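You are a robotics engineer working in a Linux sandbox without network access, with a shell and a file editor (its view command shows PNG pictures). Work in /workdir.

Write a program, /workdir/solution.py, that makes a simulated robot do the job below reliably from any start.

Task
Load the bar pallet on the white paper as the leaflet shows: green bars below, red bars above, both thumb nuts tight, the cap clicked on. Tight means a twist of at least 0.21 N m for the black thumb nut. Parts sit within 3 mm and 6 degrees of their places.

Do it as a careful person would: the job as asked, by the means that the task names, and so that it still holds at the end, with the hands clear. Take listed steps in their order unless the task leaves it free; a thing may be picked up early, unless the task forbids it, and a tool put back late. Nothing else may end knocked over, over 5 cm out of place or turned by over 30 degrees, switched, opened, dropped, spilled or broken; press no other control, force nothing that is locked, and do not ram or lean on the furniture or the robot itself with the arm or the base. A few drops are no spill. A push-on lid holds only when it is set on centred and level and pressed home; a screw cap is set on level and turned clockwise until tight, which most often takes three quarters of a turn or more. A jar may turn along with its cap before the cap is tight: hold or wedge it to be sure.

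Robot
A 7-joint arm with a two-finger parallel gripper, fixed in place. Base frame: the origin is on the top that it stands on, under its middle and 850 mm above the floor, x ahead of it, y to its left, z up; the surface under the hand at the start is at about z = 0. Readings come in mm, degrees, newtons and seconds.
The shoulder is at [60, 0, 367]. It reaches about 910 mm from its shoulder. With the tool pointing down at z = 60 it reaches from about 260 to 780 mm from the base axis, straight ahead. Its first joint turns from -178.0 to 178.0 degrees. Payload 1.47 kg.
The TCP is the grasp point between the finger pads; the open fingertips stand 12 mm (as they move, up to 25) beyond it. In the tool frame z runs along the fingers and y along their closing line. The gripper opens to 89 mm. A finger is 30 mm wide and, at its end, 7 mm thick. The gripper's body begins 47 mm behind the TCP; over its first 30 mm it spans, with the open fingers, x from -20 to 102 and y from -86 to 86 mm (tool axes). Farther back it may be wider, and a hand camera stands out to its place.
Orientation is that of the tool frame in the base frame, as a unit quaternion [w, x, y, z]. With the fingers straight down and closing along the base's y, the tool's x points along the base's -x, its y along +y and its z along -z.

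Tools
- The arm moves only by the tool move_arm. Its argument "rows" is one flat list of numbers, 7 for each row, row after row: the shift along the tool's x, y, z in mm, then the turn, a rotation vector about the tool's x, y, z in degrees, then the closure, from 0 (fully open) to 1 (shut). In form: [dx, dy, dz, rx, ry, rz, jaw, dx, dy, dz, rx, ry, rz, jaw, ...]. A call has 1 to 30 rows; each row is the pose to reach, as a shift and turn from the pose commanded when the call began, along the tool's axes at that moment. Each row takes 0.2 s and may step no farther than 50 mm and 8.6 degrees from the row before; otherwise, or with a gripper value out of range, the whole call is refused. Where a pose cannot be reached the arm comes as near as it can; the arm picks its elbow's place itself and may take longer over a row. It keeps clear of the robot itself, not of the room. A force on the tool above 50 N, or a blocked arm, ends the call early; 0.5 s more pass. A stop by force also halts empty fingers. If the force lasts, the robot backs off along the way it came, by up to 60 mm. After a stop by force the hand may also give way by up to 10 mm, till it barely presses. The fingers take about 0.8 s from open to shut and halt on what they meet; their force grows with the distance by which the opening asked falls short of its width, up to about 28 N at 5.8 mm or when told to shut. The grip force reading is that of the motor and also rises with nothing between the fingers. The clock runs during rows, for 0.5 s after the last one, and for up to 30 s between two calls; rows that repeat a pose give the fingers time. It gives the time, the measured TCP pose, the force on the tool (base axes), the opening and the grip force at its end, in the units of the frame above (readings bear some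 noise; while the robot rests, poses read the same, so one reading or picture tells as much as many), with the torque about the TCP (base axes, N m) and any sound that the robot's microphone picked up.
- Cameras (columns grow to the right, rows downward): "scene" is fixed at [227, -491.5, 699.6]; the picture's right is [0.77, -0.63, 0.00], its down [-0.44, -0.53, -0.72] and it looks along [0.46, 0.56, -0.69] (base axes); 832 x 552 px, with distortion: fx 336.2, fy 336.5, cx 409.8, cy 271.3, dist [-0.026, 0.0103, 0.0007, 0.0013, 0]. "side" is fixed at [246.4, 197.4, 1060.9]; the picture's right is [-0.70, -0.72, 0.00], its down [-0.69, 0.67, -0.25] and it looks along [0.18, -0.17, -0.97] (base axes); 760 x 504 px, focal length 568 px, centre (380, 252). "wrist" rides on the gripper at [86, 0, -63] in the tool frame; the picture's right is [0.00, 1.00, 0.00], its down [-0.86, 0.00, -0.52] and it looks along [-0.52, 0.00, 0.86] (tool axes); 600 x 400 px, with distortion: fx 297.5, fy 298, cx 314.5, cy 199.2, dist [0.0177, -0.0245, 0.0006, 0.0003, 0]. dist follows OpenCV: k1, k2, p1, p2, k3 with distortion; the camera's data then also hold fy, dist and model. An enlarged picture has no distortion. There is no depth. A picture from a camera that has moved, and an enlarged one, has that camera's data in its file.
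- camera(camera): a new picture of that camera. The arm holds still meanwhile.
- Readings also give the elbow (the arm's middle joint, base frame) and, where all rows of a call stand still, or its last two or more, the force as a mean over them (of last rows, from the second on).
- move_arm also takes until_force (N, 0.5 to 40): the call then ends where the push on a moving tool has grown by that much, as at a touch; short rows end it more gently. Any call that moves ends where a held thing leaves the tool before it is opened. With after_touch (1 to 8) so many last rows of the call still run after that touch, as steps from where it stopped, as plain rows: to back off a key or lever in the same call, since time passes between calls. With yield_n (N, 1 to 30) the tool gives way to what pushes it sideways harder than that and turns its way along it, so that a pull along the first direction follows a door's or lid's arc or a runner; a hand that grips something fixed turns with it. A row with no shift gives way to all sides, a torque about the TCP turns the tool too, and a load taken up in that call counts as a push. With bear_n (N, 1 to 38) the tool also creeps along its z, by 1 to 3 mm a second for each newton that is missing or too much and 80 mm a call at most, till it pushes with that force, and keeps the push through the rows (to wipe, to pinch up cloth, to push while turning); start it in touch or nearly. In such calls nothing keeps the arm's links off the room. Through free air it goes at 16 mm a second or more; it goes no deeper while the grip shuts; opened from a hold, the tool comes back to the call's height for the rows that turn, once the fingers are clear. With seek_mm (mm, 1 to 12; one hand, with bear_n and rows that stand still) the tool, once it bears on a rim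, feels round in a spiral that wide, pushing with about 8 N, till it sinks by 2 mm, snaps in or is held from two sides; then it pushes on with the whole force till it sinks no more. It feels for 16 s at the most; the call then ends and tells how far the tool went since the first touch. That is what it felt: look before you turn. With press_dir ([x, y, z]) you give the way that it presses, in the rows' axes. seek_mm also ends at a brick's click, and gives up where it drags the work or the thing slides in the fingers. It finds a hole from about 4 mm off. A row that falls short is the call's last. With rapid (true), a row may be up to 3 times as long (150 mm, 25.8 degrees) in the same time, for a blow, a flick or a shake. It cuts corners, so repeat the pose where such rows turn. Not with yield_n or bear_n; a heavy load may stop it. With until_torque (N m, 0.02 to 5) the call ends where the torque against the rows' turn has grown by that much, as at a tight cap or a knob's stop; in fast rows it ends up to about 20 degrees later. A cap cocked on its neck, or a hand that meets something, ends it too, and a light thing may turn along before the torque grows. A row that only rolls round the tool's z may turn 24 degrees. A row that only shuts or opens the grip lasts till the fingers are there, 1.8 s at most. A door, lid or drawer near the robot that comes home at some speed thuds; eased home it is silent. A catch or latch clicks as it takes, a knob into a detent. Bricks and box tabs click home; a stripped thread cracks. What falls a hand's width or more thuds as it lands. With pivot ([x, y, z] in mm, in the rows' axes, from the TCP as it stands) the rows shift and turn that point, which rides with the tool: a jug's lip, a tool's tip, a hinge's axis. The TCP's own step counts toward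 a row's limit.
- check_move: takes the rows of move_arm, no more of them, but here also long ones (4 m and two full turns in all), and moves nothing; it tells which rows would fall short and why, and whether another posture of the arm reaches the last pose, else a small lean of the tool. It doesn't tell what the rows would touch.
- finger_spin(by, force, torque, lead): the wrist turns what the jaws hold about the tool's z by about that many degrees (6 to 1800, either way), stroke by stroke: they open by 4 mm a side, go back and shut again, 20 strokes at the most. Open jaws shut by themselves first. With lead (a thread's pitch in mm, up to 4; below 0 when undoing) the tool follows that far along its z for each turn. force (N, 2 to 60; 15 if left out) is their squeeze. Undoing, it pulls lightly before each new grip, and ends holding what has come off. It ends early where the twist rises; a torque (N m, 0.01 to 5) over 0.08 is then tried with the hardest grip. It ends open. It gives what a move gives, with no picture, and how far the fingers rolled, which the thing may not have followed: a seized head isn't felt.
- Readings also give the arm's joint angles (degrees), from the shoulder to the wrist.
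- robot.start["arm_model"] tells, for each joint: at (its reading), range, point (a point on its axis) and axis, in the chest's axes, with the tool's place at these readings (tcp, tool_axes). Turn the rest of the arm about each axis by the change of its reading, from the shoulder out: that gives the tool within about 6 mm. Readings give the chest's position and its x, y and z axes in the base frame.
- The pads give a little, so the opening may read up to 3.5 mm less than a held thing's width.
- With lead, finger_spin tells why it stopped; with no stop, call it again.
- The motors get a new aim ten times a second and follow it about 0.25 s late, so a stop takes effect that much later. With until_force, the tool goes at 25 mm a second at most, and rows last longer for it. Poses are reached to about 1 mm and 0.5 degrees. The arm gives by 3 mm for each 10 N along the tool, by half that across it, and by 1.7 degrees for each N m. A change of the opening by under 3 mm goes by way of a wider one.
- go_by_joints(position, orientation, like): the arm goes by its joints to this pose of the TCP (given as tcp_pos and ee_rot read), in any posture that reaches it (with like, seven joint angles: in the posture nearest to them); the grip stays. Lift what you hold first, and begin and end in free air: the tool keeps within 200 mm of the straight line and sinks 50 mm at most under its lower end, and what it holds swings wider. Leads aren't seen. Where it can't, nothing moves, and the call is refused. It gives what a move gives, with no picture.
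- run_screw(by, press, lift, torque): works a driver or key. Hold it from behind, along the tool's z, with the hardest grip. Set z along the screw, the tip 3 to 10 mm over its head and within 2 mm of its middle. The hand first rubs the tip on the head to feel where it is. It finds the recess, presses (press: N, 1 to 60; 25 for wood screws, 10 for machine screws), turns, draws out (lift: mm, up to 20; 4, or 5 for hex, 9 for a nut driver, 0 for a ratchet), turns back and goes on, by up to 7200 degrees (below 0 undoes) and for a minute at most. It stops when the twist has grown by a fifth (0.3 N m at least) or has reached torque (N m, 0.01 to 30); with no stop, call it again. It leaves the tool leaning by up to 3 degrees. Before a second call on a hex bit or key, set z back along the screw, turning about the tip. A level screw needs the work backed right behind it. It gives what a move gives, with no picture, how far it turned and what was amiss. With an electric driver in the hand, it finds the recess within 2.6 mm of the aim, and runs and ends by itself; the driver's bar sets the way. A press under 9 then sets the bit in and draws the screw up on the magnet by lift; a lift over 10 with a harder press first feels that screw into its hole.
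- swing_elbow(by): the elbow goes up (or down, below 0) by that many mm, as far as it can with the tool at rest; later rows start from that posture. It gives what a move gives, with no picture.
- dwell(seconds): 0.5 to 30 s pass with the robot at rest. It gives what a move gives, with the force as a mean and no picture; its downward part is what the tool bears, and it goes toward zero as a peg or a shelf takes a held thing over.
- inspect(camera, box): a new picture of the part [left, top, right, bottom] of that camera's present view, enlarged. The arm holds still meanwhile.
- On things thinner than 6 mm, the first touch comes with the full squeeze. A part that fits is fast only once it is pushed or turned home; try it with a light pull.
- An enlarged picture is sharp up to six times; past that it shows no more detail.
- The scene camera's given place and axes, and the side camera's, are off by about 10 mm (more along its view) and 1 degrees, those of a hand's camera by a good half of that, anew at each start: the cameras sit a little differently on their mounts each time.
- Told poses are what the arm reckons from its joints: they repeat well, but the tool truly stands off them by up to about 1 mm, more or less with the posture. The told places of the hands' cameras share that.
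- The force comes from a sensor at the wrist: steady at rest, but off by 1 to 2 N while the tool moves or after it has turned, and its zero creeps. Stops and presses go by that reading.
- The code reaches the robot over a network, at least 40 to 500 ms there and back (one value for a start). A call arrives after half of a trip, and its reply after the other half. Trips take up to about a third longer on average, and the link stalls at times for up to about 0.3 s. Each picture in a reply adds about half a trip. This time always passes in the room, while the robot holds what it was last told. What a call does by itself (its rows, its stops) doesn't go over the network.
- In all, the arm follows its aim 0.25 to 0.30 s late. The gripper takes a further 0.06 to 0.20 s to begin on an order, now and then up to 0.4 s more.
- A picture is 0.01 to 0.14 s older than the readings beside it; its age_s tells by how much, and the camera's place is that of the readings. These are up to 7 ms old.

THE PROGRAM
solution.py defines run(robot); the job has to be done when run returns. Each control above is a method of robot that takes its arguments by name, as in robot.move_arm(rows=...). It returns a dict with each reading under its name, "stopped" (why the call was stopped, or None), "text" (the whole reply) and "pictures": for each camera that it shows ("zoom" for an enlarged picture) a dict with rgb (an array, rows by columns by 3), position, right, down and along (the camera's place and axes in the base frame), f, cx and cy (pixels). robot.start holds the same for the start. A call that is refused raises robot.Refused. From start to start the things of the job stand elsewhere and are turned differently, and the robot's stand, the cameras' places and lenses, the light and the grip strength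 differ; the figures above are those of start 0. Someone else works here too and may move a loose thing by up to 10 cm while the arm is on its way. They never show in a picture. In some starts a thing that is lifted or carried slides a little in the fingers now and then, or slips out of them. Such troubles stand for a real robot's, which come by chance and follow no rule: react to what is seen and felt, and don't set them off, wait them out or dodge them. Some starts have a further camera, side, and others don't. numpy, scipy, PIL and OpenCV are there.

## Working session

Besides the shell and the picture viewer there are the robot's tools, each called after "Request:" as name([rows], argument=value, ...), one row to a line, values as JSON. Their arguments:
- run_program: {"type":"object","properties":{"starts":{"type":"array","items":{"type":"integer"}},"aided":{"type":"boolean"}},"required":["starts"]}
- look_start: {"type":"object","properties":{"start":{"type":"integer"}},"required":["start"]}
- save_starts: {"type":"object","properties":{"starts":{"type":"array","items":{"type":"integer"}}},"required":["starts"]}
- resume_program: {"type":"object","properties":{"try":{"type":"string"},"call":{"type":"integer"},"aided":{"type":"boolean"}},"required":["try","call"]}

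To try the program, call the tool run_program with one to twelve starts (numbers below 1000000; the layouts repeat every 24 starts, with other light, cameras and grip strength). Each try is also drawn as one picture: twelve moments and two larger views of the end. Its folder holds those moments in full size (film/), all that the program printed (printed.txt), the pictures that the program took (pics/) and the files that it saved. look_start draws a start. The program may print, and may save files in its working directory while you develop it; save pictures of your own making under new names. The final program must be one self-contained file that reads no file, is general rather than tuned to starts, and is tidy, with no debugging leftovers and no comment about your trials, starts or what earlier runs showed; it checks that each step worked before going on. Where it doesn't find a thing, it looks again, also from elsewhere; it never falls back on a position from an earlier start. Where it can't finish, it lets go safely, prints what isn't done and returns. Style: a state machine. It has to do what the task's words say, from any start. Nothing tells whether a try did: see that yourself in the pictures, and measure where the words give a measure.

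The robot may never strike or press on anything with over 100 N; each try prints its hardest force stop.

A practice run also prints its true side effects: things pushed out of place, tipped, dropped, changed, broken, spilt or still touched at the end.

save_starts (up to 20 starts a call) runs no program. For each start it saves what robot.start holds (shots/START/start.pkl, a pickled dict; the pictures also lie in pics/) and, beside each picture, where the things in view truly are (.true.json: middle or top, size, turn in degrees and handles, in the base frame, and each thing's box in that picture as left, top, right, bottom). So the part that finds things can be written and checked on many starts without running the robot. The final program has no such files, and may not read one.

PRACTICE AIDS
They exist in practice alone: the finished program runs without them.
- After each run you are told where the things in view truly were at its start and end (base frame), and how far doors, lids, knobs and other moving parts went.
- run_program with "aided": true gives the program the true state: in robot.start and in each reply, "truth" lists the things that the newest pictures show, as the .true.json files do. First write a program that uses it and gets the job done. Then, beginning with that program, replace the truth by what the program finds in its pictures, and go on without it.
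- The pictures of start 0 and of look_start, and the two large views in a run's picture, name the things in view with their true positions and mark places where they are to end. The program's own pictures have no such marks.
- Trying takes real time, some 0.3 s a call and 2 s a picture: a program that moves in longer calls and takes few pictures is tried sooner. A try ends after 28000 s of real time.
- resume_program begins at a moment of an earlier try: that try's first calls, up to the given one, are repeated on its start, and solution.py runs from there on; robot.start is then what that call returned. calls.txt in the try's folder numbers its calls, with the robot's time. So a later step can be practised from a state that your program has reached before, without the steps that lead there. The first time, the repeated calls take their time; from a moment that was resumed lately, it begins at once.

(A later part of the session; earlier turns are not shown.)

View /workdir/runs/020_start8/film.png

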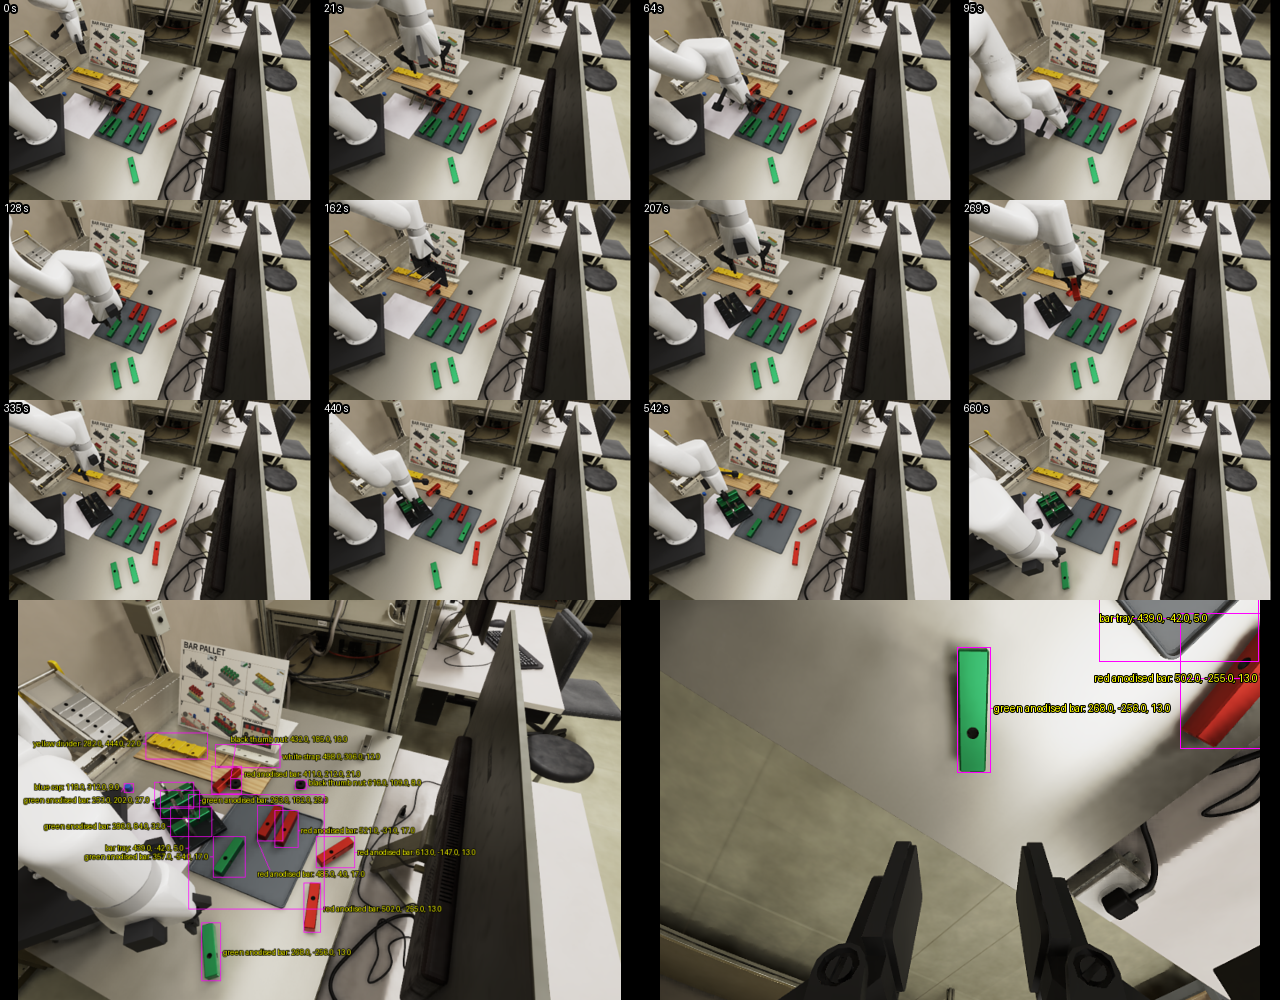

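```bash
cd /workdir && sed -n 283,325p src/70_job.py; grep -n -i -E "STATE|berth|pallet" runs/020_start8/log.txt | cut -c1-170 | head -120
```

```text
    def on_choose(self):
        bench = self.bench
        kind, pins = bench.next_step()
        if kind is None:
            return State.FINISH
        bench.berth = bench.find_berth()
        if bench.berth is not None and self.choose_among(bench.lying_at(bench.berth, 14)):
            return State.APPROACH
        if bench.tipped():
            return State.SURVEY if bench.berth is None else State.RAISE
        if bench.berth is not None and self.tries[State.SHIFT] < 3:
            return State.SHIFT
        bench.berth = None
        parts = [part for part in bench.loose if part.kind == kind]
        for part, pin in itertools.product(parts, pins) if kind == "nut" or self.clicked else ():
            if gap(part.middle, bench.seat(kind, pin)) < 7 and part.middle[2] > bench.seat(kind, pin)[2, 3] - 8:
                self.target, self.pin = part, pin
                bench.loose.remove(part)
                return State.TIGHTEN if kind == "nut" else State.CHECK
        in_the_way = [part for part in parts if overlap("pallet", bench.pallet.pose, part.pose)]
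        if self.choose_among(in_the_way) or self.choose_among([part for part in parts if part not in in_the_way]):
            return State.APPROACH
        self.barred = []
        return State.SURVEY

    def on_raise(self):
        arm, bench = self.arm, self.bench
        self.target, self.way = bench.pallet, bench.raising()
        if self.way is None or not self.go(self.way[0] @ frame((0, 0, -90))):
            return State.SURVEY
        pallet = fit("pallet", bench.pallet.pose, [arm.look()] + bench.pallet.views, (3, 3, 2, 2, 2, 2), 3)
        if fit("pallet", pallet.pose, pallet.views[:1], (2, 2, 2, 1, 1, 1), 4).share < 0.4:
            return State.SURVEY
        bench.pallet = pallet
        self.way = bench.raising() or self.way
        arm.grip(GRIP["pallet"][1])
        if arm.move(self.way[0] @ frame((0, 0, -60)), step=12) and arm.move(self.way[0], step=5, until_force=6):
            arm.grip(0)
            self.held = bench.edge_grip(180 * ((pallet.pose @ bench.edge_side())[:3, 0] @ arm.aim[:3, 0] < 0))
            arc = [shifted(pose, 0.6 * k * UP) for k, pose in enumerate(self.way[1:-1])]
            if arm.follow(arc) and arm.move(self.way[-1], step=10, swing=2) and self.holding():
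                return State.LAY
        return self.put_back()
22:  mount [2.3, 1.3, 1.6, 0.2, -0.1, 0.1] pallet ('[352.5 141.6  77.9] y124.7 t57.2', (0.68), 266)
38:  berth [280.5 129.6   0. ] y100.7 t0.0 pallet [352.5 141.6  77.9] y124.7 t57.2 cpu 10.3
83:  berth [280.5 129.6   0. ] y100.7 t0.0 pallet [352.5 141.6  77.9] y124.7 t57.2 cpu 9.4
92:  berth [272.5 125.6   0. ] y106.7 t0.0 pallet [352.5 141.6  77.9] y124.7 t57.2 cpu 0.6
104:LAY pallet
118:  berth [272.5 125.6   0. ] y106.7 t0.0 pallet [272.5 125.6   0. ] y106.7 t0.0 cpu 3.5
119:SURVEY pallet
142:  mount [1.5, 0.8, 4.0, 0.4, 0.2, -0.4] pallet ('[262.7 123.9   0.9] y106.0 t0.8', (0.85), 475)
157:CHOOSE pallet
159:  berth [266.7 151.9   0. ] y106.0 t0.0 pallet [262.7 123.9   0.9] y106.0 t0.8 cpu 0.5
181:  berth [274.7 123.9   0. ] y106.0 t0.0 pallet [262.7 123.9   0.9] y106.0 t0.8 cpu 0.5
186:  pallet True [262.8 124.7   1. ] y105.9 t0.8 0.55
218:  mount [2.0, 0.7, 3.6, 0.3, 0.1, -0.4] pallet ('[274.7 121.7   1.3] y105.9 t0.8', (0.8), 442)
253:  pallet True [273.6 120.1   1.3] y106.3 t0.8 0.6
264:  pallet True [274.  120.4   1.3] y106.3 t0.8 0.59
275:  pallet True [273.8 120.4   1.3] y106.4 t0.8 0.55
285:  pallet True [274.  120.2   1.3] y106.4 t0.9 0.56
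306:  pallet True [275.  121.4   1.3] y106.4 t0.9 0.63
317:  pallet True [275.2 121.3   1.2] y106.3 t0.9 0.62
328:  pallet True [275.1 121.5   1.2] y106.3 t0.9 0.65
344:  pallet True [273.7 121.7   1.1] y106.4 t0.9 0.6
366:  pallet True [275.2 122.6   1.2] y106.6 t0.9 0.6
376:  pallet True [276.2 121.2   1.2] y106.2 t0.9 0.59
412:  pallet True [275.5 122.2   1.1] y106.3 t0.9 0.63
423:  pallet True [275.7 122.1   1.1] y106.3 t1.0 0.64
434:  pallet True [275.7 122.    1.1] y106.3 t1.0 0.62
445:  pallet True [276.1 122.1   1. ] y106.3 t1.0 0.63
456:  pallet True [276.  122.1   1. ] y106.3 t1.0 0.65
467:  pallet True [276.1 122.1   1. ] y106.3 t1.0 0.63
478:  pallet True [276.  122.1   0.9] y106.4 t1.0 0.63
489:  pallet True [276.  122.    0.9] y106.4 t1.0 0.64
500:  pallet True [276.  122.2   0.9] y106.3 t1.0 0.64
511:  pallet True [276.  122.1   0.9] y106.3 t1.0 0.64
522:  pallet True [276.  122.2   0.9] y106.4 t1.1 0.63
533:  pallet True [275.6 122.2   0.9] y106.3 t1.1 0.64
544:  pallet True [275.5 122.2   1. ] y106.4 t1.1 0.64
555:  pallet True [275.6 122.4   0.9] y106.3 t1.1 0.64
```

```bash
cd /workdir && cat ex/debug.py; cat ex/b1.py ex/b4.py ex/b7.py ex/pp.py; cat build.sh
```

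```text
# ---- development log (not part of the final program)
import pickle as _pk, time as _time
np.set_printoptions(suppress=True,precision=1,linewidth=200)
_LOG=open('log.txt','w'); _N=[0]; _VIEWS=[]
def L(*a): print(' '.join(map(str,a)).replace('np.float64',''),file=_LOG,flush=True)
def P6(T): return np.r_[T[:3,3],turn_of(T)].round(1)
def PD(T): return '%s y%.1f t%.1f'%(T[:3,3].round(1),yaw_of(T),min(tilt_of(T),180-tilt_of(T)))
class _Spy:
    def __init__(s,r): s.r=r; s.start=r.start; s.Refused=r.Refused; s.pic=0
    def __getattr__(s,n):
        f=getattr(s.r,n)
        def g(**k):
            try: r=f(**k)
            except s.r.Refused as e: L('   #',_N[0],n,'REFUSED',str(e)[:150]); raise
            _N[0]+=1
            if n in('camera','inspect'): L('   #%d'%_N[0],n,k); return r
            if n=='check_move':
                if 'every row' not in r['text']: L('   #%d'%_N[0],'check',r['text'][:200])
                return r
            if n=='dwell': return r
            if n=='move_arm' and len(k['rows'])==210 and len(k)==1: k=dict(k,wig=1)
            kk={a:b for a,b in k.items() if a not in('rows','position','orientation','like','press_dir')}
            extra={a:b for a,b in r.items() if not a.startswith('stopped') and a not in('stopped','text','t','tcp_pos','ee_rot','force','torque','opening','grip_force','joint angles','elbow','chest position','chest axes','pictures','truth','stops so far','mean force',"joints allow a turn about the tool's z of")}
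            L('   #%d %.0fs'%(_N[0],r['t']),n[:6],np.array(r['tcp_pos']),'F',np.array(r['force']),'o',r['opening'],kk or '',np.array(r['joint angles']).round().astype(int) if n in('go_by_joints','finger_spin') else '',('STOP '+r['stopped'].replace('the force on the tool changed by as much as was asked; the commanded pose now lies on the ro','touch')[:70]) if r['stopped'] else '',extra or '')
            return r
        return g
def _wrap(name):
    full='on_'+name if name.upper() in State.__members__ else name
    f=getattr(Job,full)
    def g(self,*a,**k):
        if name.upper() in State.__members__: L(name.upper(),self.target.kind if self.target else '')
        t=_time.process_time(); r=f(self,*a,**k)
        b=self.bench
        if name=='survey':
            L('  mount',P6(self.arm.mount).tolist(),'pallet',b.pallet and (PD(b.pallet.pose),round(b.pallet.share,2),round(b.pallet.score)))
            for p in b.loose: L('   ',p.kind,PD(p.pose),round(p.share,2),round(p.agreed,2))
        if name in('choose','approach') and r in(State.APPROACH,State.PICK) and self.target and self.grasp is not None: L('  target',self.target.kind,PD(self.target.pose),round(self.target.share,2),'tool',PD(self.target.pose@self.grasp),'cpu %.1f'%(_time.process_time()-t))
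        if name in('choose','lay') and b.berth is not None: L('  berth',PD(b.berth),'pallet',PD(b.pallet.pose),'cpu %.1f'%(_time.process_time()-t))
        if name=='see_held' and r: L('  held',P6(self.held@hand_down((0,0,0),0 if self.held[0,0]>0 else 180)) if self.target.kind not in ROUND else (self.held[:3,3].round(1),self.held[:3,2].round(3).tolist()),round(r.share,2))
        if name=='see_pallet': L('  pallet',r,PD(b.pallet.pose),round(b.pallet.share,2))
        if name=='align' and r is State.INSERT: L('  pin',self.pin,'goal',PD(self.goal))
        if name=='see_on_pin': L('  on pin',r and round(r.middle[2]-b.seat(self.target.kind,self.pin)[2,3],1),r and (round(r.share,2),carry(inverse(b.seat(self.target.kind,self.pin)),r.middle)[:2].round(1).tolist()))
        if name=='check':
            _pk.dump(dict(mount=self.arm.mount,bench={k:[(p.kind,p.pose,p.share) for p in v] if k=='loose' else (v.kind,v.pose,v.share) if k=='pallet' else v for k,v in vars(b).items() if k not in('chain','grounds')}),open('state%d.pkl'%_N[0],'wb'))
        return r
    setattr(Job,full,g)
for _n in [s.name.lower() for s in State if s.name!='END']+['see_held','see_pallet','see_on_pin']: _wrap(_n)
_look=Arm.look
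def _look2(self,box=None):
    v=_look(self,box); _VIEWS.append((_N[0],v.tool,v.opening,v.mount.copy())); _pk.dump(_VIEWS,open('views.pkl','wb')); return v
Arm.look=_look2
_run=run
def run(robot):
    try: _run(_Spy(robot))
    except Exception:
        import traceback; L(traceback.format_exc()); raise
import sys,glob; sys.path.insert(0,'/workdir'); sys.path.insert(0,'/workdir/ex')
from dev import *
from c1 import survey_of
def make(d):
    V,M,old=survey_of('runs/'+d); seen=[p for v in V for p in detect(v,[k for k in HALF if k not in ROUND]) if p.share>.3 and gap(p.middle,(60,0))<840]
    rough_mount(seen)
    parts=[Part(p.kind,p.pose) for p in distinct(seen) if p.share>.62]
    for reach in (5,3): fit_together(parts,V,(8,8,3,.7,.7,3),reach,mount_slack=(5,5,5,.7,.7,.7))
    n=int(d.split('start')[1]); b=Bench(Chain(start(n%24)))
    P=[p for p in parts if p.kind=='pallet' and p.share>.65 and p.score>150]
    b.pallet=max(P,key=lambda p:p.score) if P else find_tipped_pallet(V)
    b.loose=[p for p in parts if p.kind!='pallet' and p.share>.55 and p.agreed>.35]+[Part(k,frame(c)) for k in ROUND for c in truth(n,k)]
    pickle.dump((M,b.pallet.pose,[(p.kind,p.pose) for p in b.loose]),open('tmp/bench_%s.pkl'%d,'wb'))
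def load(d):
    if not os.path.exists('tmp/bench_%s.pkl'%d): make(d)
    M0,pp,lo=pickle.load(open('tmp/bench_%s.pkl'%d,'rb')); V,M,_=survey_of('runs/'+d); M[:]=M0
    b=Bench(Chain(start(int(d.split('start')[1])%24))); b.pallet=Part('pallet',pp); b.loose=[Part(*a) for a in lo]
    for p in b.loose+[b.pallet]: b.widen(p)
    b.stations=[np.array([400,-50,0.]),np.array([400,200,0.])]
    b.grounds=[Ground(v,[p.points for p in b.loose+[b.pallet]]) for v in V]
    return b,V
def picture(b,poses):
    g=np.stack([*np.meshgrid(np.arange(40,640,1.5),np.arange(450,-150,-1.5)),np.zeros((400,400))],-1)
    room,sight,white=np.stack([x.at(g) for x in b.grounds],1); free=room>5; bl=(sight>9).any(0)&~free.any(0)
    w=(white*free).sum(0)/np.maximum(free.sum(0),1); im=np.dstack([np.clip(np.exp(w)-16,0,255)]*3).astype(np.uint8); im[~free.any(0)]=(120,40,0); im[bl]=(0,0,200)
    px=lambda p:np.c_[(p[:,0]-40)/1.5,(450-p[:,1])/1.5].astype(np.int32)
    cv2.rectangle(im,*map(tuple,px(PLATE).tolist()),(0,200,255))
    for p in b.loose: cv2.polylines(im,[cv2.convexHull(px(p.corners))],True,(255,0,255))
    for T,c in zip(poses,((0,255,0),(255,255,0),(0,255,255))):
        cv2.polylines(im,[cv2.convexHull(px(Part('pallet',T).corners))],True,c)
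        for q in px(carry(T,PINS)): cv2.circle(im,tuple(q.tolist()),3,c)
    return im
RUNS=['014_start6','014_start8','014_start12','014_start16','014_start21','016_start14']
if __name__=='__main__':
    ims=[]
    for d in RUNS:
        b,V=load(d); t=time.time(); B=b.berths(b.grounds,.4); print(d,b.pallet.middle.round(),round(yaw_of(b.pallet.pose)),round(tilt_of(b.pallet.pose)),'->',B[0][:2,3].round(),round(yaw_of(B[0])),[p.kind for p in b.lying_at(B[0],14)],'%.1fs'%(time.time()-t),flush=True)
        ims.append(picture(b,B[:1]))
    mont(ims,'tmp/a.png',3)
import sys,re; sys.path.insert(0,'/workdir'); sys.path.insert(0,'/workdir/ex')
from dev import *
from b1 import picture
def pose_of(s):
    m=re.search(r'\[([^\]]*)\] y(\S+) t([-\d.]+)',s); return np.array(m.group(1).split(),float),float(m.group(2)),float(m.group(3))
def at_lay(d):
    f='tmp/lay_%s.pkl'%d; V=runviews('runs/'+d); log=open('runs/'+d+'/log.txt').read().split('\n'); n=int(d.split('start')[1])
    b=Bench(Chain(start(n%24))); lay=next(i for i,l in enumerate(log) if l.startswith('LAY'))
    mi=max(i for i,l in enumerate(log[:lay]) if l.startswith('  mount')); si=max(i for i,l in enumerate(log[:mi]) if l.startswith('SURVEY'))
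    cams=lambda a,e:[int(l.split()[0][1:]) for l in log[a:e] if "camera {'camera': 'wrist'" in l]
    views=[V[k] for k in cams(si,mi)]
    if not os.path.exists(f): pickle.dump(find_tipped_pallet(views).pose,open(f,'wb'))
    b.pallet=Part('pallet',pickle.load(open(f,'rb')))
    for l in log[mi+1:]:
        if not l.startswith('    '): break
        p,y,t=pose_of(l); b.loose.append(Part(l.split()[0],flat(*p,y)))
    for p in b.loose+[b.pallet]: b.widen(p)
    b.stations=[np.array([400,-50,0.]),np.array([400,200,0.])]
    b.grounds=[Ground(v,[p.points for p in b.loose+[b.pallet]]) for v in views]
    b.home=b.find_berth()
    b.loose=[p for p in b.loose if p not in b.lying_at(b.home,14)]
    way=b.raising(); held=inverse(way[-2])@hinged(b.pallet.pose@b.edge_side(),90-tilt_of(b.pallet.pose),PALLET_TOP)
    LV=[V[k] for k in cams(lay,lay+9)]
    return b,held,LV
def past(b,held,LV):
    for view in LV:
        pose=view.tool@held
        cover=[carry(pose,SHAPE['pallet'].corners)]+[carry(pose@b.edge_side(),drum(x,y,[(6,0),(6,z)])) for x,y,z in PINS]
        b.grounds.append(Ground(view,cover+[p.points for p in b.loose]))
if __name__=='__main__':
    ims=[]; ws=[]
    for d in ('018_start30','018_start32','018_start36','018_start40','018_start45'):
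        b,held,LV=at_lay(d); past(b,held,LV)
        B=b.berths(b.home,160,True); print(d,b.home[:2,3],yaw_of(b.home),len(B),[(p[:2,3].round(),round(yaw_of(p))) for p in B[:3]])
        ims.append(picture(b,[b.home]+B[:1])); ws.append(LV)
    ims.append(cv2.resize(np.clip(ws[-1][1].rgb,0,255).astype(np.uint8)[...,::-1],(400,267)))
    mont(ims,'tmp/a.png',3,1.3)
    mont([np.clip(v.rgb,0,255).astype(np.uint8)[...,::-1] for w in (ws[0],ws[-1]) for v in w],'tmp/b.png',3,.9)
import sys,re,types; sys.path.insert(0,'/workdir'); sys.path.insert(0,'/workdir/ex')
from b4 import *
ims=[]
for d in sys.argv[1:]:
    b,_,LV=at_lay(d); V=runviews('runs/'+d); LV=[v for v in V.values() if v.dist.any() and abs(v.opening-15.7)<1][:3]
    j=Job.__new__(Job); j.bench=b; j.target=b.pallet; j.arm=types.SimpleNamespace(pose=LV[0].tool)
    j.held=h0=b.edge_grip(180*((b.pallet.pose@b.edge_side())[:3,0]@LV[0].tool[:3,0]<0))
    if d.endswith('30'): b.loose.append(Part('nut',frame((327,176,8))))
    for v in LV:
        j.arm.pose=v.tool; t=time.time(); pose=v.tool@j.held
        cover=[carry(pose,block((-115,-72,-2),(115,72,18)))]+[carry(pose,drum(x,y,[(9,0),(9,z+4)])) for x,y,z in PINS]
        b.grounds.append(Ground(v,cover+[p.points for p in b.loose]))
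    B=b.berths(b.home,100,True); berth=next((p for p in B if b.can_lay(p,j.held)),None)
    print('   home',b.home[:2,3].round(),round(yaw_of(b.home)),'n',len(B),berth is not None and (berth[:2,3].round(),round(yaw_of(berth)),b.leeway(berth[:3,3],yaw_of(berth)).round(),np.round(hand_lowest(b.laying(berth,j.held)[2],62))))
    ims.append(picture(b,[b.home]+[berth]*(berth is not None)))
mont(ims,'tmp/a.png',3,1.2)
import sys; sys.path.insert(0,'/workdir')
from dev import *
def top(views):
    X,Y=np.meshgrid(np.arange(20,470,1.5),np.arange(400,-50,-1.5)); G=np.stack([X,Y,0*X],-1); L=[]
    for v in views:
        px=v.project(G).astype(np.float32); im=cv2.remap(v.rgb,px[...,0],px[...,1],cv2.INTER_LINEAR); im[~v.sees(G)]=0; L.append(im)
    L=np.array(L); k=L.min(-1).argmax(0); im=np.take_along_axis(L,k[None,...,None],0)[0].clip(0,255).astype(np.uint8)[...,::-1].copy()
    for x in range(50,470,50): cv2.line(im,(int((x-20)/1.5),0),(int((x-20)/1.5),300),(0,120,255)); cv2.line(im,(0,int((450-x)/1.5)),(300,int((450-x)/1.5)),(0,120,255))
    return im
if __name__=='__main__':
  a,b=[],[]
  for d in sys.argv[1:]:
    V=runviews('runs/'+d); W=[v for v in V.values() if v.dist.any() and v.tool[2,3]>200 and v.opening>80]
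    a.append(top(W[2:6])); b.append(top(W[-4:]))
  mont(a+b,'tmp/a.png',len(a))
#!/bin/bash
cd /workdir; for f in src/*.py; do cat $f; echo; done | cat -s > /dev/null
if [ "$1" = final ]; then cat src/*.py > solution.py; else cat src/*.py ex/debug.py $@ > solution.py; fi
python3 -c "import ast;ast.parse(open('/workdir/solution.py').read())" && wc -l solution.py
```

```bash
cd /workdir && sed -n 20,42p runs/020_start8/log.txt | cut -c1-190; echo ...; sed -n 80,300p runs/020_start8/log.txt | cut -c1-190
```

```text
   #24 37s go_by_ [418.4 -41.7 380.1] F [ 1.6 -0.4  5.4] o 88.9  [ -6 -23  -1 131   0  72 -90]  
   #26 camera {'camera': 'wrist'}
  mount [2.3, 1.3, 1.6, 0.2, -0.1, 0.1] pallet ('[352.5 141.6  77.9] y124.7 t57.2', (0.68), 266)
    green [ 380.3 -282.9   12.4] y86.0 t0.3 1.0 0.98
    cap [120.9 314.6  10.5] y-0.1 t0.2 1.0 0.7
    green [ 490.6 -137.5   15.5] y-135.8 t1.5 1.0 0.87
    nut [617.3 107.1   8.1] y-0.0 t0.2 0.98 0.84
    green [326.2 -21.7  15.3] y-143.1 t0.9 0.96 0.87
    green [ 426.3 -125.3   13.8] y-137.6 t0.4 0.96 0.82
    nut [433.5 185.8  15.2] y-0.0 t0.3 0.96 0.94
    green [354.7 -52.8  11.5] y-136.5 t0.3 0.95 0.7
    red [ 611.8 -149.2   11.7] y-169.3 t0.9 0.94 0.79
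    red [520.7 -31.8  16.4] y-133.6 t0.6 0.85 0.69
    red [413.  214.2  18.9] y-146.8 t0.1 0.78 0.75
    red [486.    4.   14.5] y-135.5 t1.4 0.76 0.64
    red [415.   75.7  15.7] y-136.7 t0.2 0.7 0.52
CHOOSE 
  target green [326.2 -21.7  15.3] y-143.1 t0.9 0.96 tool [315.4 -30.3  40.8] y-143.1 t0.9 cpu 10.3
  berth [280.5 129.6   0. ] y100.7 t0.0 pallet [352.5 141.6  77.9] y124.7 t57.2 cpu 10.3
APPROACH green
   #27 64s go_by_ [347.6 -34.3 200.1] F [ 0.5 -0.1  2.2] o 88.9  [ -8 -23   1 163   1  41 135]  
   #28 65s go_by_ [317.1 -31.6 165.2] F [0.7 0.  2.4] o 88.9  [ -8 -23   2 170   1  34 135]  
   #30 camera {'camera': 'wrist'}
...
   #65 117s move_a [ 309.9 -241.6  164.6] F [ 0.  -0.1 -0.3] o 38.5    
CHOOSE green
  target red [415.   75.7  15.7] y-136.7 t0.2 0.7 tool [448.5 107.4  38.9] y43.2 t24.0 cpu 9.4
  berth [280.5 129.6   0. ] y100.7 t0.0 pallet [352.5 141.6  77.9] y124.7 t57.2 cpu 9.4
APPROACH red
   #66 128s go_by_ [ 370.3 -128.5  200.1] F [-0.7 -0.3 -1.2] o 38.5  [ -22  -13   -1  154    0   39 -131]  
   #67 131s go_by_ [453.4  52.8 200.2] F [ 0.8 -0.4  1.7] o 38.5  [ -1  -2   8 142   0  40 -16]  
   #68 132s go_by_ [489.5 146.2 164.6] F [ 0.  -1.5  1.1] o 38.5  [ 22  27   0 108  -9  68 -16]  
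   #70 camera {'camera': 'wrist'}
   #71 136s move_a [490.  101.3 194.5] F [-0.2 -1.8  1. ] o 38.5    
   #73 camera {'camera': 'wrist'}
CHOOSE red
  berth [272.5 125.6   0. ] y106.7 t0.0 pallet [352.5 141.6  77.9] y124.7 t57.2 cpu 0.6
RAISE red
   #74 140s go_by_ [463.7  47.5 199.9] F [ 0.3 -0.3  2. ] o 38.5  [ 12   0  -5 140   0  40 -20]  
   #75 143s go_by_ [368.4  46.4 205.6] F [ 0.2 -0.1 -0.3] o 38.5  [  6 -19   3 158   1  41  99]  
   #76 145s go_by_ [315.5 140.9 205.5] F [0.5 0.  0.5] o 38.5  [ 31 -24   3 163 -12  42  98]  
   #78 camera {'camera': 'wrist'}
   #79 148s move_a [315.3 140.7 205.5] F [0.6 0.  0.8] o 60.5    
   #80 149s move_a [317.  136.8 176. ] F [ 0.6 -0.4  0.6] o 60.5    
   #81 152s move_a [322.9 128.7 116.8] F [ 0.3  0.4 -0.1] o 60.5 {'until_force': 6}   
   #82 154s move_a [325.1 130.8 120.2] F [-1.2  0.1  6.7] o 32.5    
   #83 157s move_a [368.6 164.4 135.7] F [-2.4  1.3 -1.3] o 15.7    
   #84 160s move_a [369.7 164.4 229.8] F [ -0.5   0.1 -11.9] o 15.7    
LAY pallet
   #85 162s move_a [418.1 178.  250.5] F [ -0.3  -0.1 -11.7] o 15.7    
   #87 camera {'camera': 'wrist'}
   #88 167s move_a [370.1 112.9 249.4] F [ -0.5   0.1 -11.8] o 15.7    
   #90 camera {'camera': 'wrist'}
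   #91 171s move_a [287.3 105.1 250.3] F [ -0.4  -0.1 -11.6] o 15.7    
   #93 camera {'camera': 'wrist'}
   #94 176s move_a [347.5 161.6 229.4] F [ -0.5  -0.1 -12.6] o 15.7    
   #95 183s move_a [329.7 142.6 114.8] F [ -0.1  -4.9 -14.7] o 15.7 {'until_force': 12}   
   #96 186s move_a [295.7 132.4  89. ] F [  0.1  -0.1 -12.4] o 15.7 {'until_force': 6}   
   #97 188s move_a [296.1 132.4  74.1] F [  0.6   0.  -11.1] o 15.7 {'until_force': 4}  STOP stopped in row 10: touchw's line, as far along as the tool got 
   #98 190s move_a [295.1 132.5  73.3] F [ 0.7  0.9 -4.9] o 62.3    
   #99 196s move_a [345.4 147.5  63.7] F [-0.3 -0.1 -0.1] o 61.9 {'until_force': 15}   
   #100 198s move_a [345.4 147.3 165. ] F [-0.1 -0.2  0.1] o 61.9    
  berth [272.5 125.6   0. ] y106.7 t0.0 pallet [272.5 125.6   0. ] y106.7 t0.0 cpu 3.5
SURVEY pallet
   #101 200s move_a [345.4 147.3 164.9] F [-0.1  0.   0.1] o 88.9    
   #102 202s go_by_ [381.9  52.7 200. ] F [0.1 4.8 2.5] o 88.9  [  8 -15   1 156   1  39  95]  
   #103 206s go_by_ [418.2 -41.1 379.8] F [0.  4.6 2.4] o 88.9  [ -5 -23  -1 131   0  72 -90]  
   #105 camera {'camera': 'wrist'}
   #106 inspect {'camera': 'wrist', 'box': [498, 163, 600, 231]}
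   #107 214s go_by_ [418.1 -41.4 379.5] F [-0.2  4.6  2.3] o 88.9  [ -8 -23   1 131   0  72  90]  
   #109 camera {'camera': 'wrist'}
   #110 inspect {'camera': 'wrist', 'box': [155, 163, 257, 231]}
   #111 inspect {'camera': 'wrist', 'box': [268, 193, 370, 261]}
   #112 inspect {'camera': 'wrist', 'box': [280, 311, 382, 379]}
   #113 inspect {'camera': 'wrist', 'box': [436, 230, 538, 298]}
   #114 221s go_by_ [339.5 176.6 380.1] F [0.4 4.2 3.5] o 88.9  [ 32 -29   0 135   0  74  90]  
   #116 camera {'camera': 'wrist'}
   #117 inspect {'camera': 'wrist', 'box': [252, 274, 354, 342]}
   #118 inspect {'camera': 'wrist', 'box': [54, 52, 156, 120]}
   #119 inspect {'camera': 'wrist', 'box': [132, 231, 234, 299]}
   #120 227s go_by_ [339.4 176.3 209.7] F [0.2 4.8 3.2] o 88.9  [ 31 -16   2 154   1  42  90]  
   #122 camera {'camera': 'wrist'}
   #123 234s go_by_ [339.4 176.2 209.6] F [-0.3  5.   0.3] o 88.9  [ 35 -16  -3 155  -1  41 -90]  
   #125 camera {'camera': 'wrist'}
   #126 238s go_by_ [339.4 176.1 379.9] F [-0.3  4.9  0.4] o 88.9  [ 32 -29   0 135   0  74 -90]  
   #128 camera {'camera': 'wrist'}
  mount [1.5, 0.8, 4.0, 0.4, 0.2, -0.4] pallet ('[262.7 123.9   0.9] y106.0 t0.8', (0.85), 475)
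    green [ 382.5 -281.2   12. ] y86.6 t0.3 1.0 0.96
    cap [118.5 310.8   8.3] y-0.1 t0.2 1.0 0.73
    green [356.3 -53.6  15.4] y-136.1 t0.3 0.97 0.84
    nut [615.6 108.4   5.7] y-0.0 t0.4 0.96 0.8
    green [ 426.8 -123.9   15.4] y-136.9 t0.1 0.96 0.72
    nut [431.6 184.5  13.9] y-0.0 t0.3 0.96 0.91
    red [ 611.7 -146.8   11. ] y-169.1 t0.7 0.94 0.84
    red [414.6  74.8  15. ] y-136.0 t1.1 0.93 0.82
    red [411.  211.2  18.3] y-146.4 t0.6 0.93 0.83
    green [ 309.1 -273.2   12.8] y87.7 t0.1 0.92 0.83
    divider [282.7 442.5  18. ] y135.1 t0.2 0.89 0.83
    green [ 491.2 -136.6   14.1] y-135.3 t0.3 0.86 0.79
    red [484.5   4.3  15.4] y-134.9 t0.5 0.74 0.65
    red [520.1 -31.   14.8] y-132.9 t0.1 0.73 0.65
CHOOSE pallet
  target red [414.6  74.8  15. ] y-136.0 t1.1 0.93 tool [404.9  64.8  40.4] y-136.0 t1.1 cpu 0.5
  berth [266.7 151.9   0. ] y106.0 t0.0 pallet [262.7 123.9   0.9] y106.0 t0.8 cpu 0.5
APPROACH red
   #129 254s go_by_ [406.4  63.  165. ] F [-0.7  5.3 -0.3] o 88.9  [  4  -4   6 152   2  33 144]  
   #131 camera {'camera': 'wrist'}
  target red [415.   75.3  12.5] y-136.0 t0.4 0.88 tool [405.1  65.7  38. ] y-136.0 t0.4 cpu 0.7
PICK red
   #132 257s move_a [405.6  66.2  80. ] F [-0.5  5.   0. ] o 37.4    
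   #134 260s move_a [405.2  65.7  37.9] F [-0.2  0.   0.2] o 37.4 {'until_force': 7}   
   #135 261s move_a [405.   65.6  37.8] F [-0.4  0.4  0.7] o 24.8    
   #136 262s move_a [405.6  65.6  68.3] F [ 0.4  0.  -1.5] o 24.8    
   #137 264s move_a [405.2  66.4 165.3] F [ 0.3 -0.1 -1.7] o 24.8    
SET_DOWN red
   #138 269s go_by_ [418.9 -41.1 300.1] F [ 0.8 -0.4  1.2] o 24.8  [ -5 -19  -2 141  -1  58 -90]  
   #140 camera {'camera': 'wrist'}
  held [-12.3   0.6  23.6   0.   -0.2   0.1] 0.98
   #141 274s go_by_ [ 507.2 -244.6  165. ] F [ 0.8 -0.4  2.1] o 24.8  [-28  21   0 119   0  40 -89]  
   #143 276s move_a [ 507.6 -243.9   75.7] F [ 1.2 -0.3  2.2] o 24.8    
   #144 278s move_a [ 507.7 -243.8   44.3] F [ 0.   0.3 -1.6] o 24.8 {'until_force': 5}   
   #145 280s move_a [ 508.3 -244.1   33.7] F [-0.8  0.1  0.9] o 24.8 {'until_force': 4}  STOP stopped in row 7: touchw's line, as far along as the tool got 
   #146 281s move_a [ 507.4 -243.8   33.9] F [ 0.  -0.4 -0.3] o 38.5    
   #147 283s move_a [ 507.  -243.8  165.6] F [ 0.1 -0.3 -0.7] o 38.5    
CHOOSE red
  berth [274.7 123.9   0. ] y106.0 t0.0 pallet [262.7 123.9   0.9] y106.0 t0.8 cpu 0.5
SHIFT red
   #148 285s go_by_ [381.6 -58.  167.9] F [ 0.  -0.3 -1. ] o 38.5  [ -3 -10  -7 158  -3  31 -91]  
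   #149 286s go_by_ [258.2 127.  170.6] F [-0.5 -0.5 -2.2] o 38.5  [ 33 -32   0 174  -2  37 -71]  
   #151 camera {'camera': 'wrist'}
  pallet True [262.8 124.7   1. ] y105.9 t0.8 0.55
   #152 290s move_a [258.2 127.1 170.6] F [-0.3 -0.1 -2.1] o 36.4    
   #153 292s move_a [248.4 121.5 124.9] F [-0.4  0.  -1.9] o 36.4    
   #154 294s move_a [249.2 122.2  80.7] F [-0.4  0.1 -0.3] o 36.4 {'until_force': 6}   
   #155 295s move_a [248.  121.8  80.7] F [-2.6  0.   0.1] o 9.4    
   #156 297s move_a [247.9 121.1  85.7] F [ -0.1  -0.2 -12.5] o 9.4 {'until_force': 18}   
   #157 298s move_a [260.9 120.1  90.6] F [ -0.1   0.  -12.3] o 9.4 {'until_force': 15}   
   #158 300s move_a [260.2 119.6  82.1] F [  0.4  -0.8 -11.8] o 9.4 {'until_force': 6}  STOP stopped in row 7: touchw's line, as far along as the tool got 
   #159 301s move_a [261.7 120.3  81.3] F [ 0.3 -0.2  0. ] o 35.7    
   #160 303s move_a [260.8 119.6 164.5] F [ 0.3 -0.5 -0.4] o 35.7    
SURVEY red
   #161 304s move_a [261.2 120.  164.8] F [ 0.3 -0.3  0.1] o 88.9    
   #162 306s go_by_ [418.1 -40.7 379.7] F [ 0.4 -0.1  0.6] o 88.9  [ -5 -23  -1 131   0  72 -90]  
   #164 camera {'camera': 'wrist'}
   #165 313s go_by_ [418.1 -40.8 379.5] F [-0.2 -0.5  0. ] o 88.9  [ -9 -23   2 131   1  72  89]  
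   #167 camera {'camera': 'wrist'}
   #168 inspect {'camera': 'wrist', 'box': [155, 162, 257, 230]}
   #169 inspect {'camera': 'wrist', 'box': [268, 192, 370, 260]}
   #170 inspect {'camera': 'wrist', 'box': [280, 310, 382, 378]}
   #171 inspect {'camera': 'wrist', 'box': [436, 229, 538, 297]}
   #172 320s go_by_ [345.5 166.2 379.9] F [ 0.9 -0.4  1.6] o 88.9  [ 30 -29   0 135   0  74  90]  
   #174 camera {'camera': 'wrist'}
   #175 inspect {'camera': 'wrist', 'box': [259, 279, 361, 347]}
   #176 inspect {'camera': 'wrist', 'box': [276, 274, 378, 342]}
   #177 326s go_by_ [345.9 165.3 209.5] F [ 0.5 -0.6  1.9] o 88.9  [ 28 -16   2 154   1  42  89]  
   #179 camera {'camera': 'wrist'}
   #180 332s go_by_ [345.7 165.9 209.8] F [ 0.2  0.  -1. ] o 88.9  [ 31 -16  -1 155   0  41 -90]  
   #182 camera {'camera': 'wrist'}
   #183 inspect {'camera': 'wrist', 'box': [114, 210, 216, 278]}
   #184 inspect {'camera': 'wrist', 'box': [149, 331, 251, 399]}
   #185 338s go_by_ [345.5 165.1 380.3] F [-0.2  0.1 -0.6] o 88.9  [ 31 -29  -1 136   0  74 -90]  
   #187 camera {'camera': 'wrist'}
  mount [2.0, 0.7, 3.6, 0.3, 0.1, -0.4] pallet ('[274.7 121.7   1.3] y105.9 t0.8', (0.8), 442)
    cap [118.6 310.5   8.2] y-0.1 t0.2 1.0 0.73
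    green [ 382.9 -281.2   12.8] y86.6 t0.3 1.0 0.96
    nut [616.3 108.8   5.7] y-0.1 t0.4 1.0 0.96
    green [ 309.4 -274.3   12.3] y87.6 t0.2 0.97 0.94
    green [356.6 -53.7  15.8] y-135.9 t0.3 0.97 0.82
    nut [431.7 184.7  13.8] y-0.0 t0.5 0.96 0.92
    red [410.9 211.3  18.6] y-146.3 t0.9 0.94 0.85
    red [ 501.7 -254.2   12. ] y60.5 t0.4 0.93 0.87
    green [ 427.1 -124.1   15.8] y-136.6 t0.1 0.9 0.73
    red [ 612.3 -147.2   10.9] y-168.9 t0.7 0.89 0.84
    divider [282.4 442.7  18.2] y135.1 t0.3 0.88 0.82
    green [ 491.5 -136.8   14.6] y-135.2 t0.1 0.84 0.8
    red [520.4 -31.1  15.1] y-132.9 t0.1 0.75 0.68
    red [485.    4.2  15.4] y-134.8 t0.6 0.72 0.66
CHOOSE red
  target green [ 382.9 -281.2   12.8] y86.6 t0.3 1.0 tool [ 383.7 -267.4   38.3] y86.6 t0.3 cpu 0.8
APPROACH green
   #188 351s go_by_ [385.2 -55.5 271.9] F [-0.2  0.3 -0.4] o 88.9  [  -6  -23   -3  149   -1   54 -112]  
   #189 353s go_by_ [ 383.5 -267.6  164. ] F [ 0.3 -0.3  0.6] o 88.9  [ -39    7    0  138    0   35 -126]  
   #191 camera {'camera': 'wrist'}
  target green [ 383.1 -282.1   10.7] y86.4 t0.8 0.93 tool [ 384.  -268.5   36.3] y86.4 t0.8 cpu 0.5
PICK green
   #192 356s move_a [ 383.7 -269.5   77.8] F [-0.1 -0.5  0.8] o 38.5    
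   #194 358s move_a [ 384.3 -268.2   35.7] F [ 0.   0.2 -0.5] o 38.5 {'until_force': 7}   
   #195 360s move_a [ 384.4 -268.4   35.8] F [ 0.6 -0.1  1.3] o 24.8    
   #196 361s move_a [ 384.2 -268.8   65.5] F [ 0.4  0.  -2.2] o 24.8    
   #197 362s move_a [ 383.5 -269.9  164.5] F [ 0.   0.4 -1.8] o 24.8    
ALIGN green
   #198 364s go_by_ [ 403.5 -138.9  199.9] F [ 0.1  0.1 -2.6] o 24.8  [ -22   -7    0  148    0   39 -127]  
   #199 366s go_by_ [340.6  13.8 183.1] F [ 0.4 -0.6 -0.8] o 24.8  [  5 -22  -2 166  -2  36 -56]  
   #200 368s go_by_ [276.8 165.9 164.9] F [ 0.6 -0.2  0.1] o 24.8  [ 36 -20   2 168   0  33  22]  
   #201 369s move_a [276.7 165.8 145.3] F [ 0.5 -0.4  0. ] o 24.8    
   #203 camera {'camera': 'wrist'}
  held [-13.    0.3  25.1   0.    0.    0.1] 0.99
  pallet True [273.6 120.1   1.3] y106.3 t0.8 0.6
  pin 3 goal [274.1 164.   50.4] y16.4 t0.8
INSERT green
   #204 373s move_a [274.  164.3 120.5] F [ 0.7 -0.6  0. ] o 24.8    
   #205 374s move_a [274.3 164.8 120.3] F [-0.1  0.3 -1.9] o 24.8 {'until_force': 7}  STOP stopped in row 2: touchw's line, as far along as the tool got 
   #206 375s move_a [273.9 164.5 124. ] F [-0.1  0.  -1.8] o 24.8    
   #207 376s move_a [274.1 163.8 145.7] F [-0.1  0.2 -1.5] o 24.8 {'until_force': 9}   
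ALIGN green
   #208 377s move_a [274.2 163.8 145.6] F [ 0.   0.3 -1.5] o 24.8    
   #210 camera {'camera': 'wrist'}
  held [-13.    0.5  24.8   0.    0.    0.2] 0.99
  pallet True [274.  120.4   1.3] y106.3 t0.8 0.59
  pin 3 goal [274.5 164.6  50.1] y16.5 t0.8
INSERT green
   #211 381s move_a [274.8 164.3 120.6] F [-0.3  0.2 -1.5] o 24.8    
   #212 382s move_a [274.7 164.7 120.2] F [-0.7  0.3 -0.3] o 24.8 {'until_force': 7}  STOP stopped in row 2: touchw's line, as far along as the tool got 
   #213 383s move_a [274.5 164.4 124.1] F [-0.4  0.1 -1.9] o 24.8    
   #214 384s move_a [274.1 164.9 145.4] F [ 0.4 -0.1 -2. ] o 24.8 {'until_force': 9}   
ALIGN green
   #215 385s move_a [274.1 164.8 145.2] F [ 0.3 -0.2 -1.8] o 24.8    
   #217 camera {'camera': 'wrist'}
  held [-13.1   0.6  24.8   0.    0.    0.2] 0.98
  pallet True [273.8 120.4   1.3] y106.4 t0.8 0.55
  pin 3 goal [274.4 164.7  50. ] y16.6 t0.9
INSERT green
   #218 389s move_a [274.3 165.  120.2] F [ 0.1 -0.5 -1.8] o 24.8    
   #219 392s move_a [275.7 164.8  56.6] F [ 2.6  0.8 -0.7] o 24.8 {'until_force': 7}   
   #220 394s move_a [275.4 164.9  53. ] F [0.5 0.6 1.7] o 24.8 {'until_force': 7}  STOP stopped in row 6: touchw's line, as far along as the tool got 
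CHECK green
   #221 395s move_a [274.5 164.4  52.3] F [0.  0.2 0.1] o 32.5    
   #222 397s move_a [274.8 164.9 164.4] F [-0.1  0.2 -0.3] o 32.5    
   #224 camera {'camera': 'wrist'}
  pallet True [274.  120.2   1.3] y106.4 t0.9 0.56
  on pin 0.2 ((0.76), [0.4, 0.3])
CHOOSE green
  target green [ 427.1 -124.1   15.8] y-136.6 t0.1 0.9 tool [ 417.  -133.8   41.2] y-136.6 t0.1 cpu 0.8
APPROACH green
   #225 402s go_by_ [346.4  14.9 164.7] F [-0.9  0.3 -1. ] o 32.5  [  2 -17   1 165   0  32  63]  
   #226 404s go_by_ [ 417.9 -134.3  164.6] F [-1.1  0.9 -4.8] o 32.5  [-16   1  -5 147   0  32 116]  
   #228 camera {'camera': 'wrist'}
  target green [ 427.7 -123.4   12.7] y-137.1 t0.3 0.66 tool [ 417.6 -132.8   38.1] y-137.1 t0.3 cpu 0.9
PICK green
   #229 407s move_a [ 417.2 -132.7   79.4] F [-1.3  1.3 -4.9] o 38.5    
   #231 410s move_a [ 418.2 -132.9   37.9] F [-0.1  0.1  0.5] o 38.5 {'until_force': 7}   
   #232 411s move_a [ 417.9 -132.7   37.7] F [-0.1  0.3  0. ] o 24.8    
   #233 412s move_a [ 417.3 -132.7   67.8] F [ 0.   0.  -1.9] o 24.8    
   #234 414s move_a [ 418.2 -131.8  165.2] F [-0.1  0.2 -1.7] o 24.8    
ALIGN green
```

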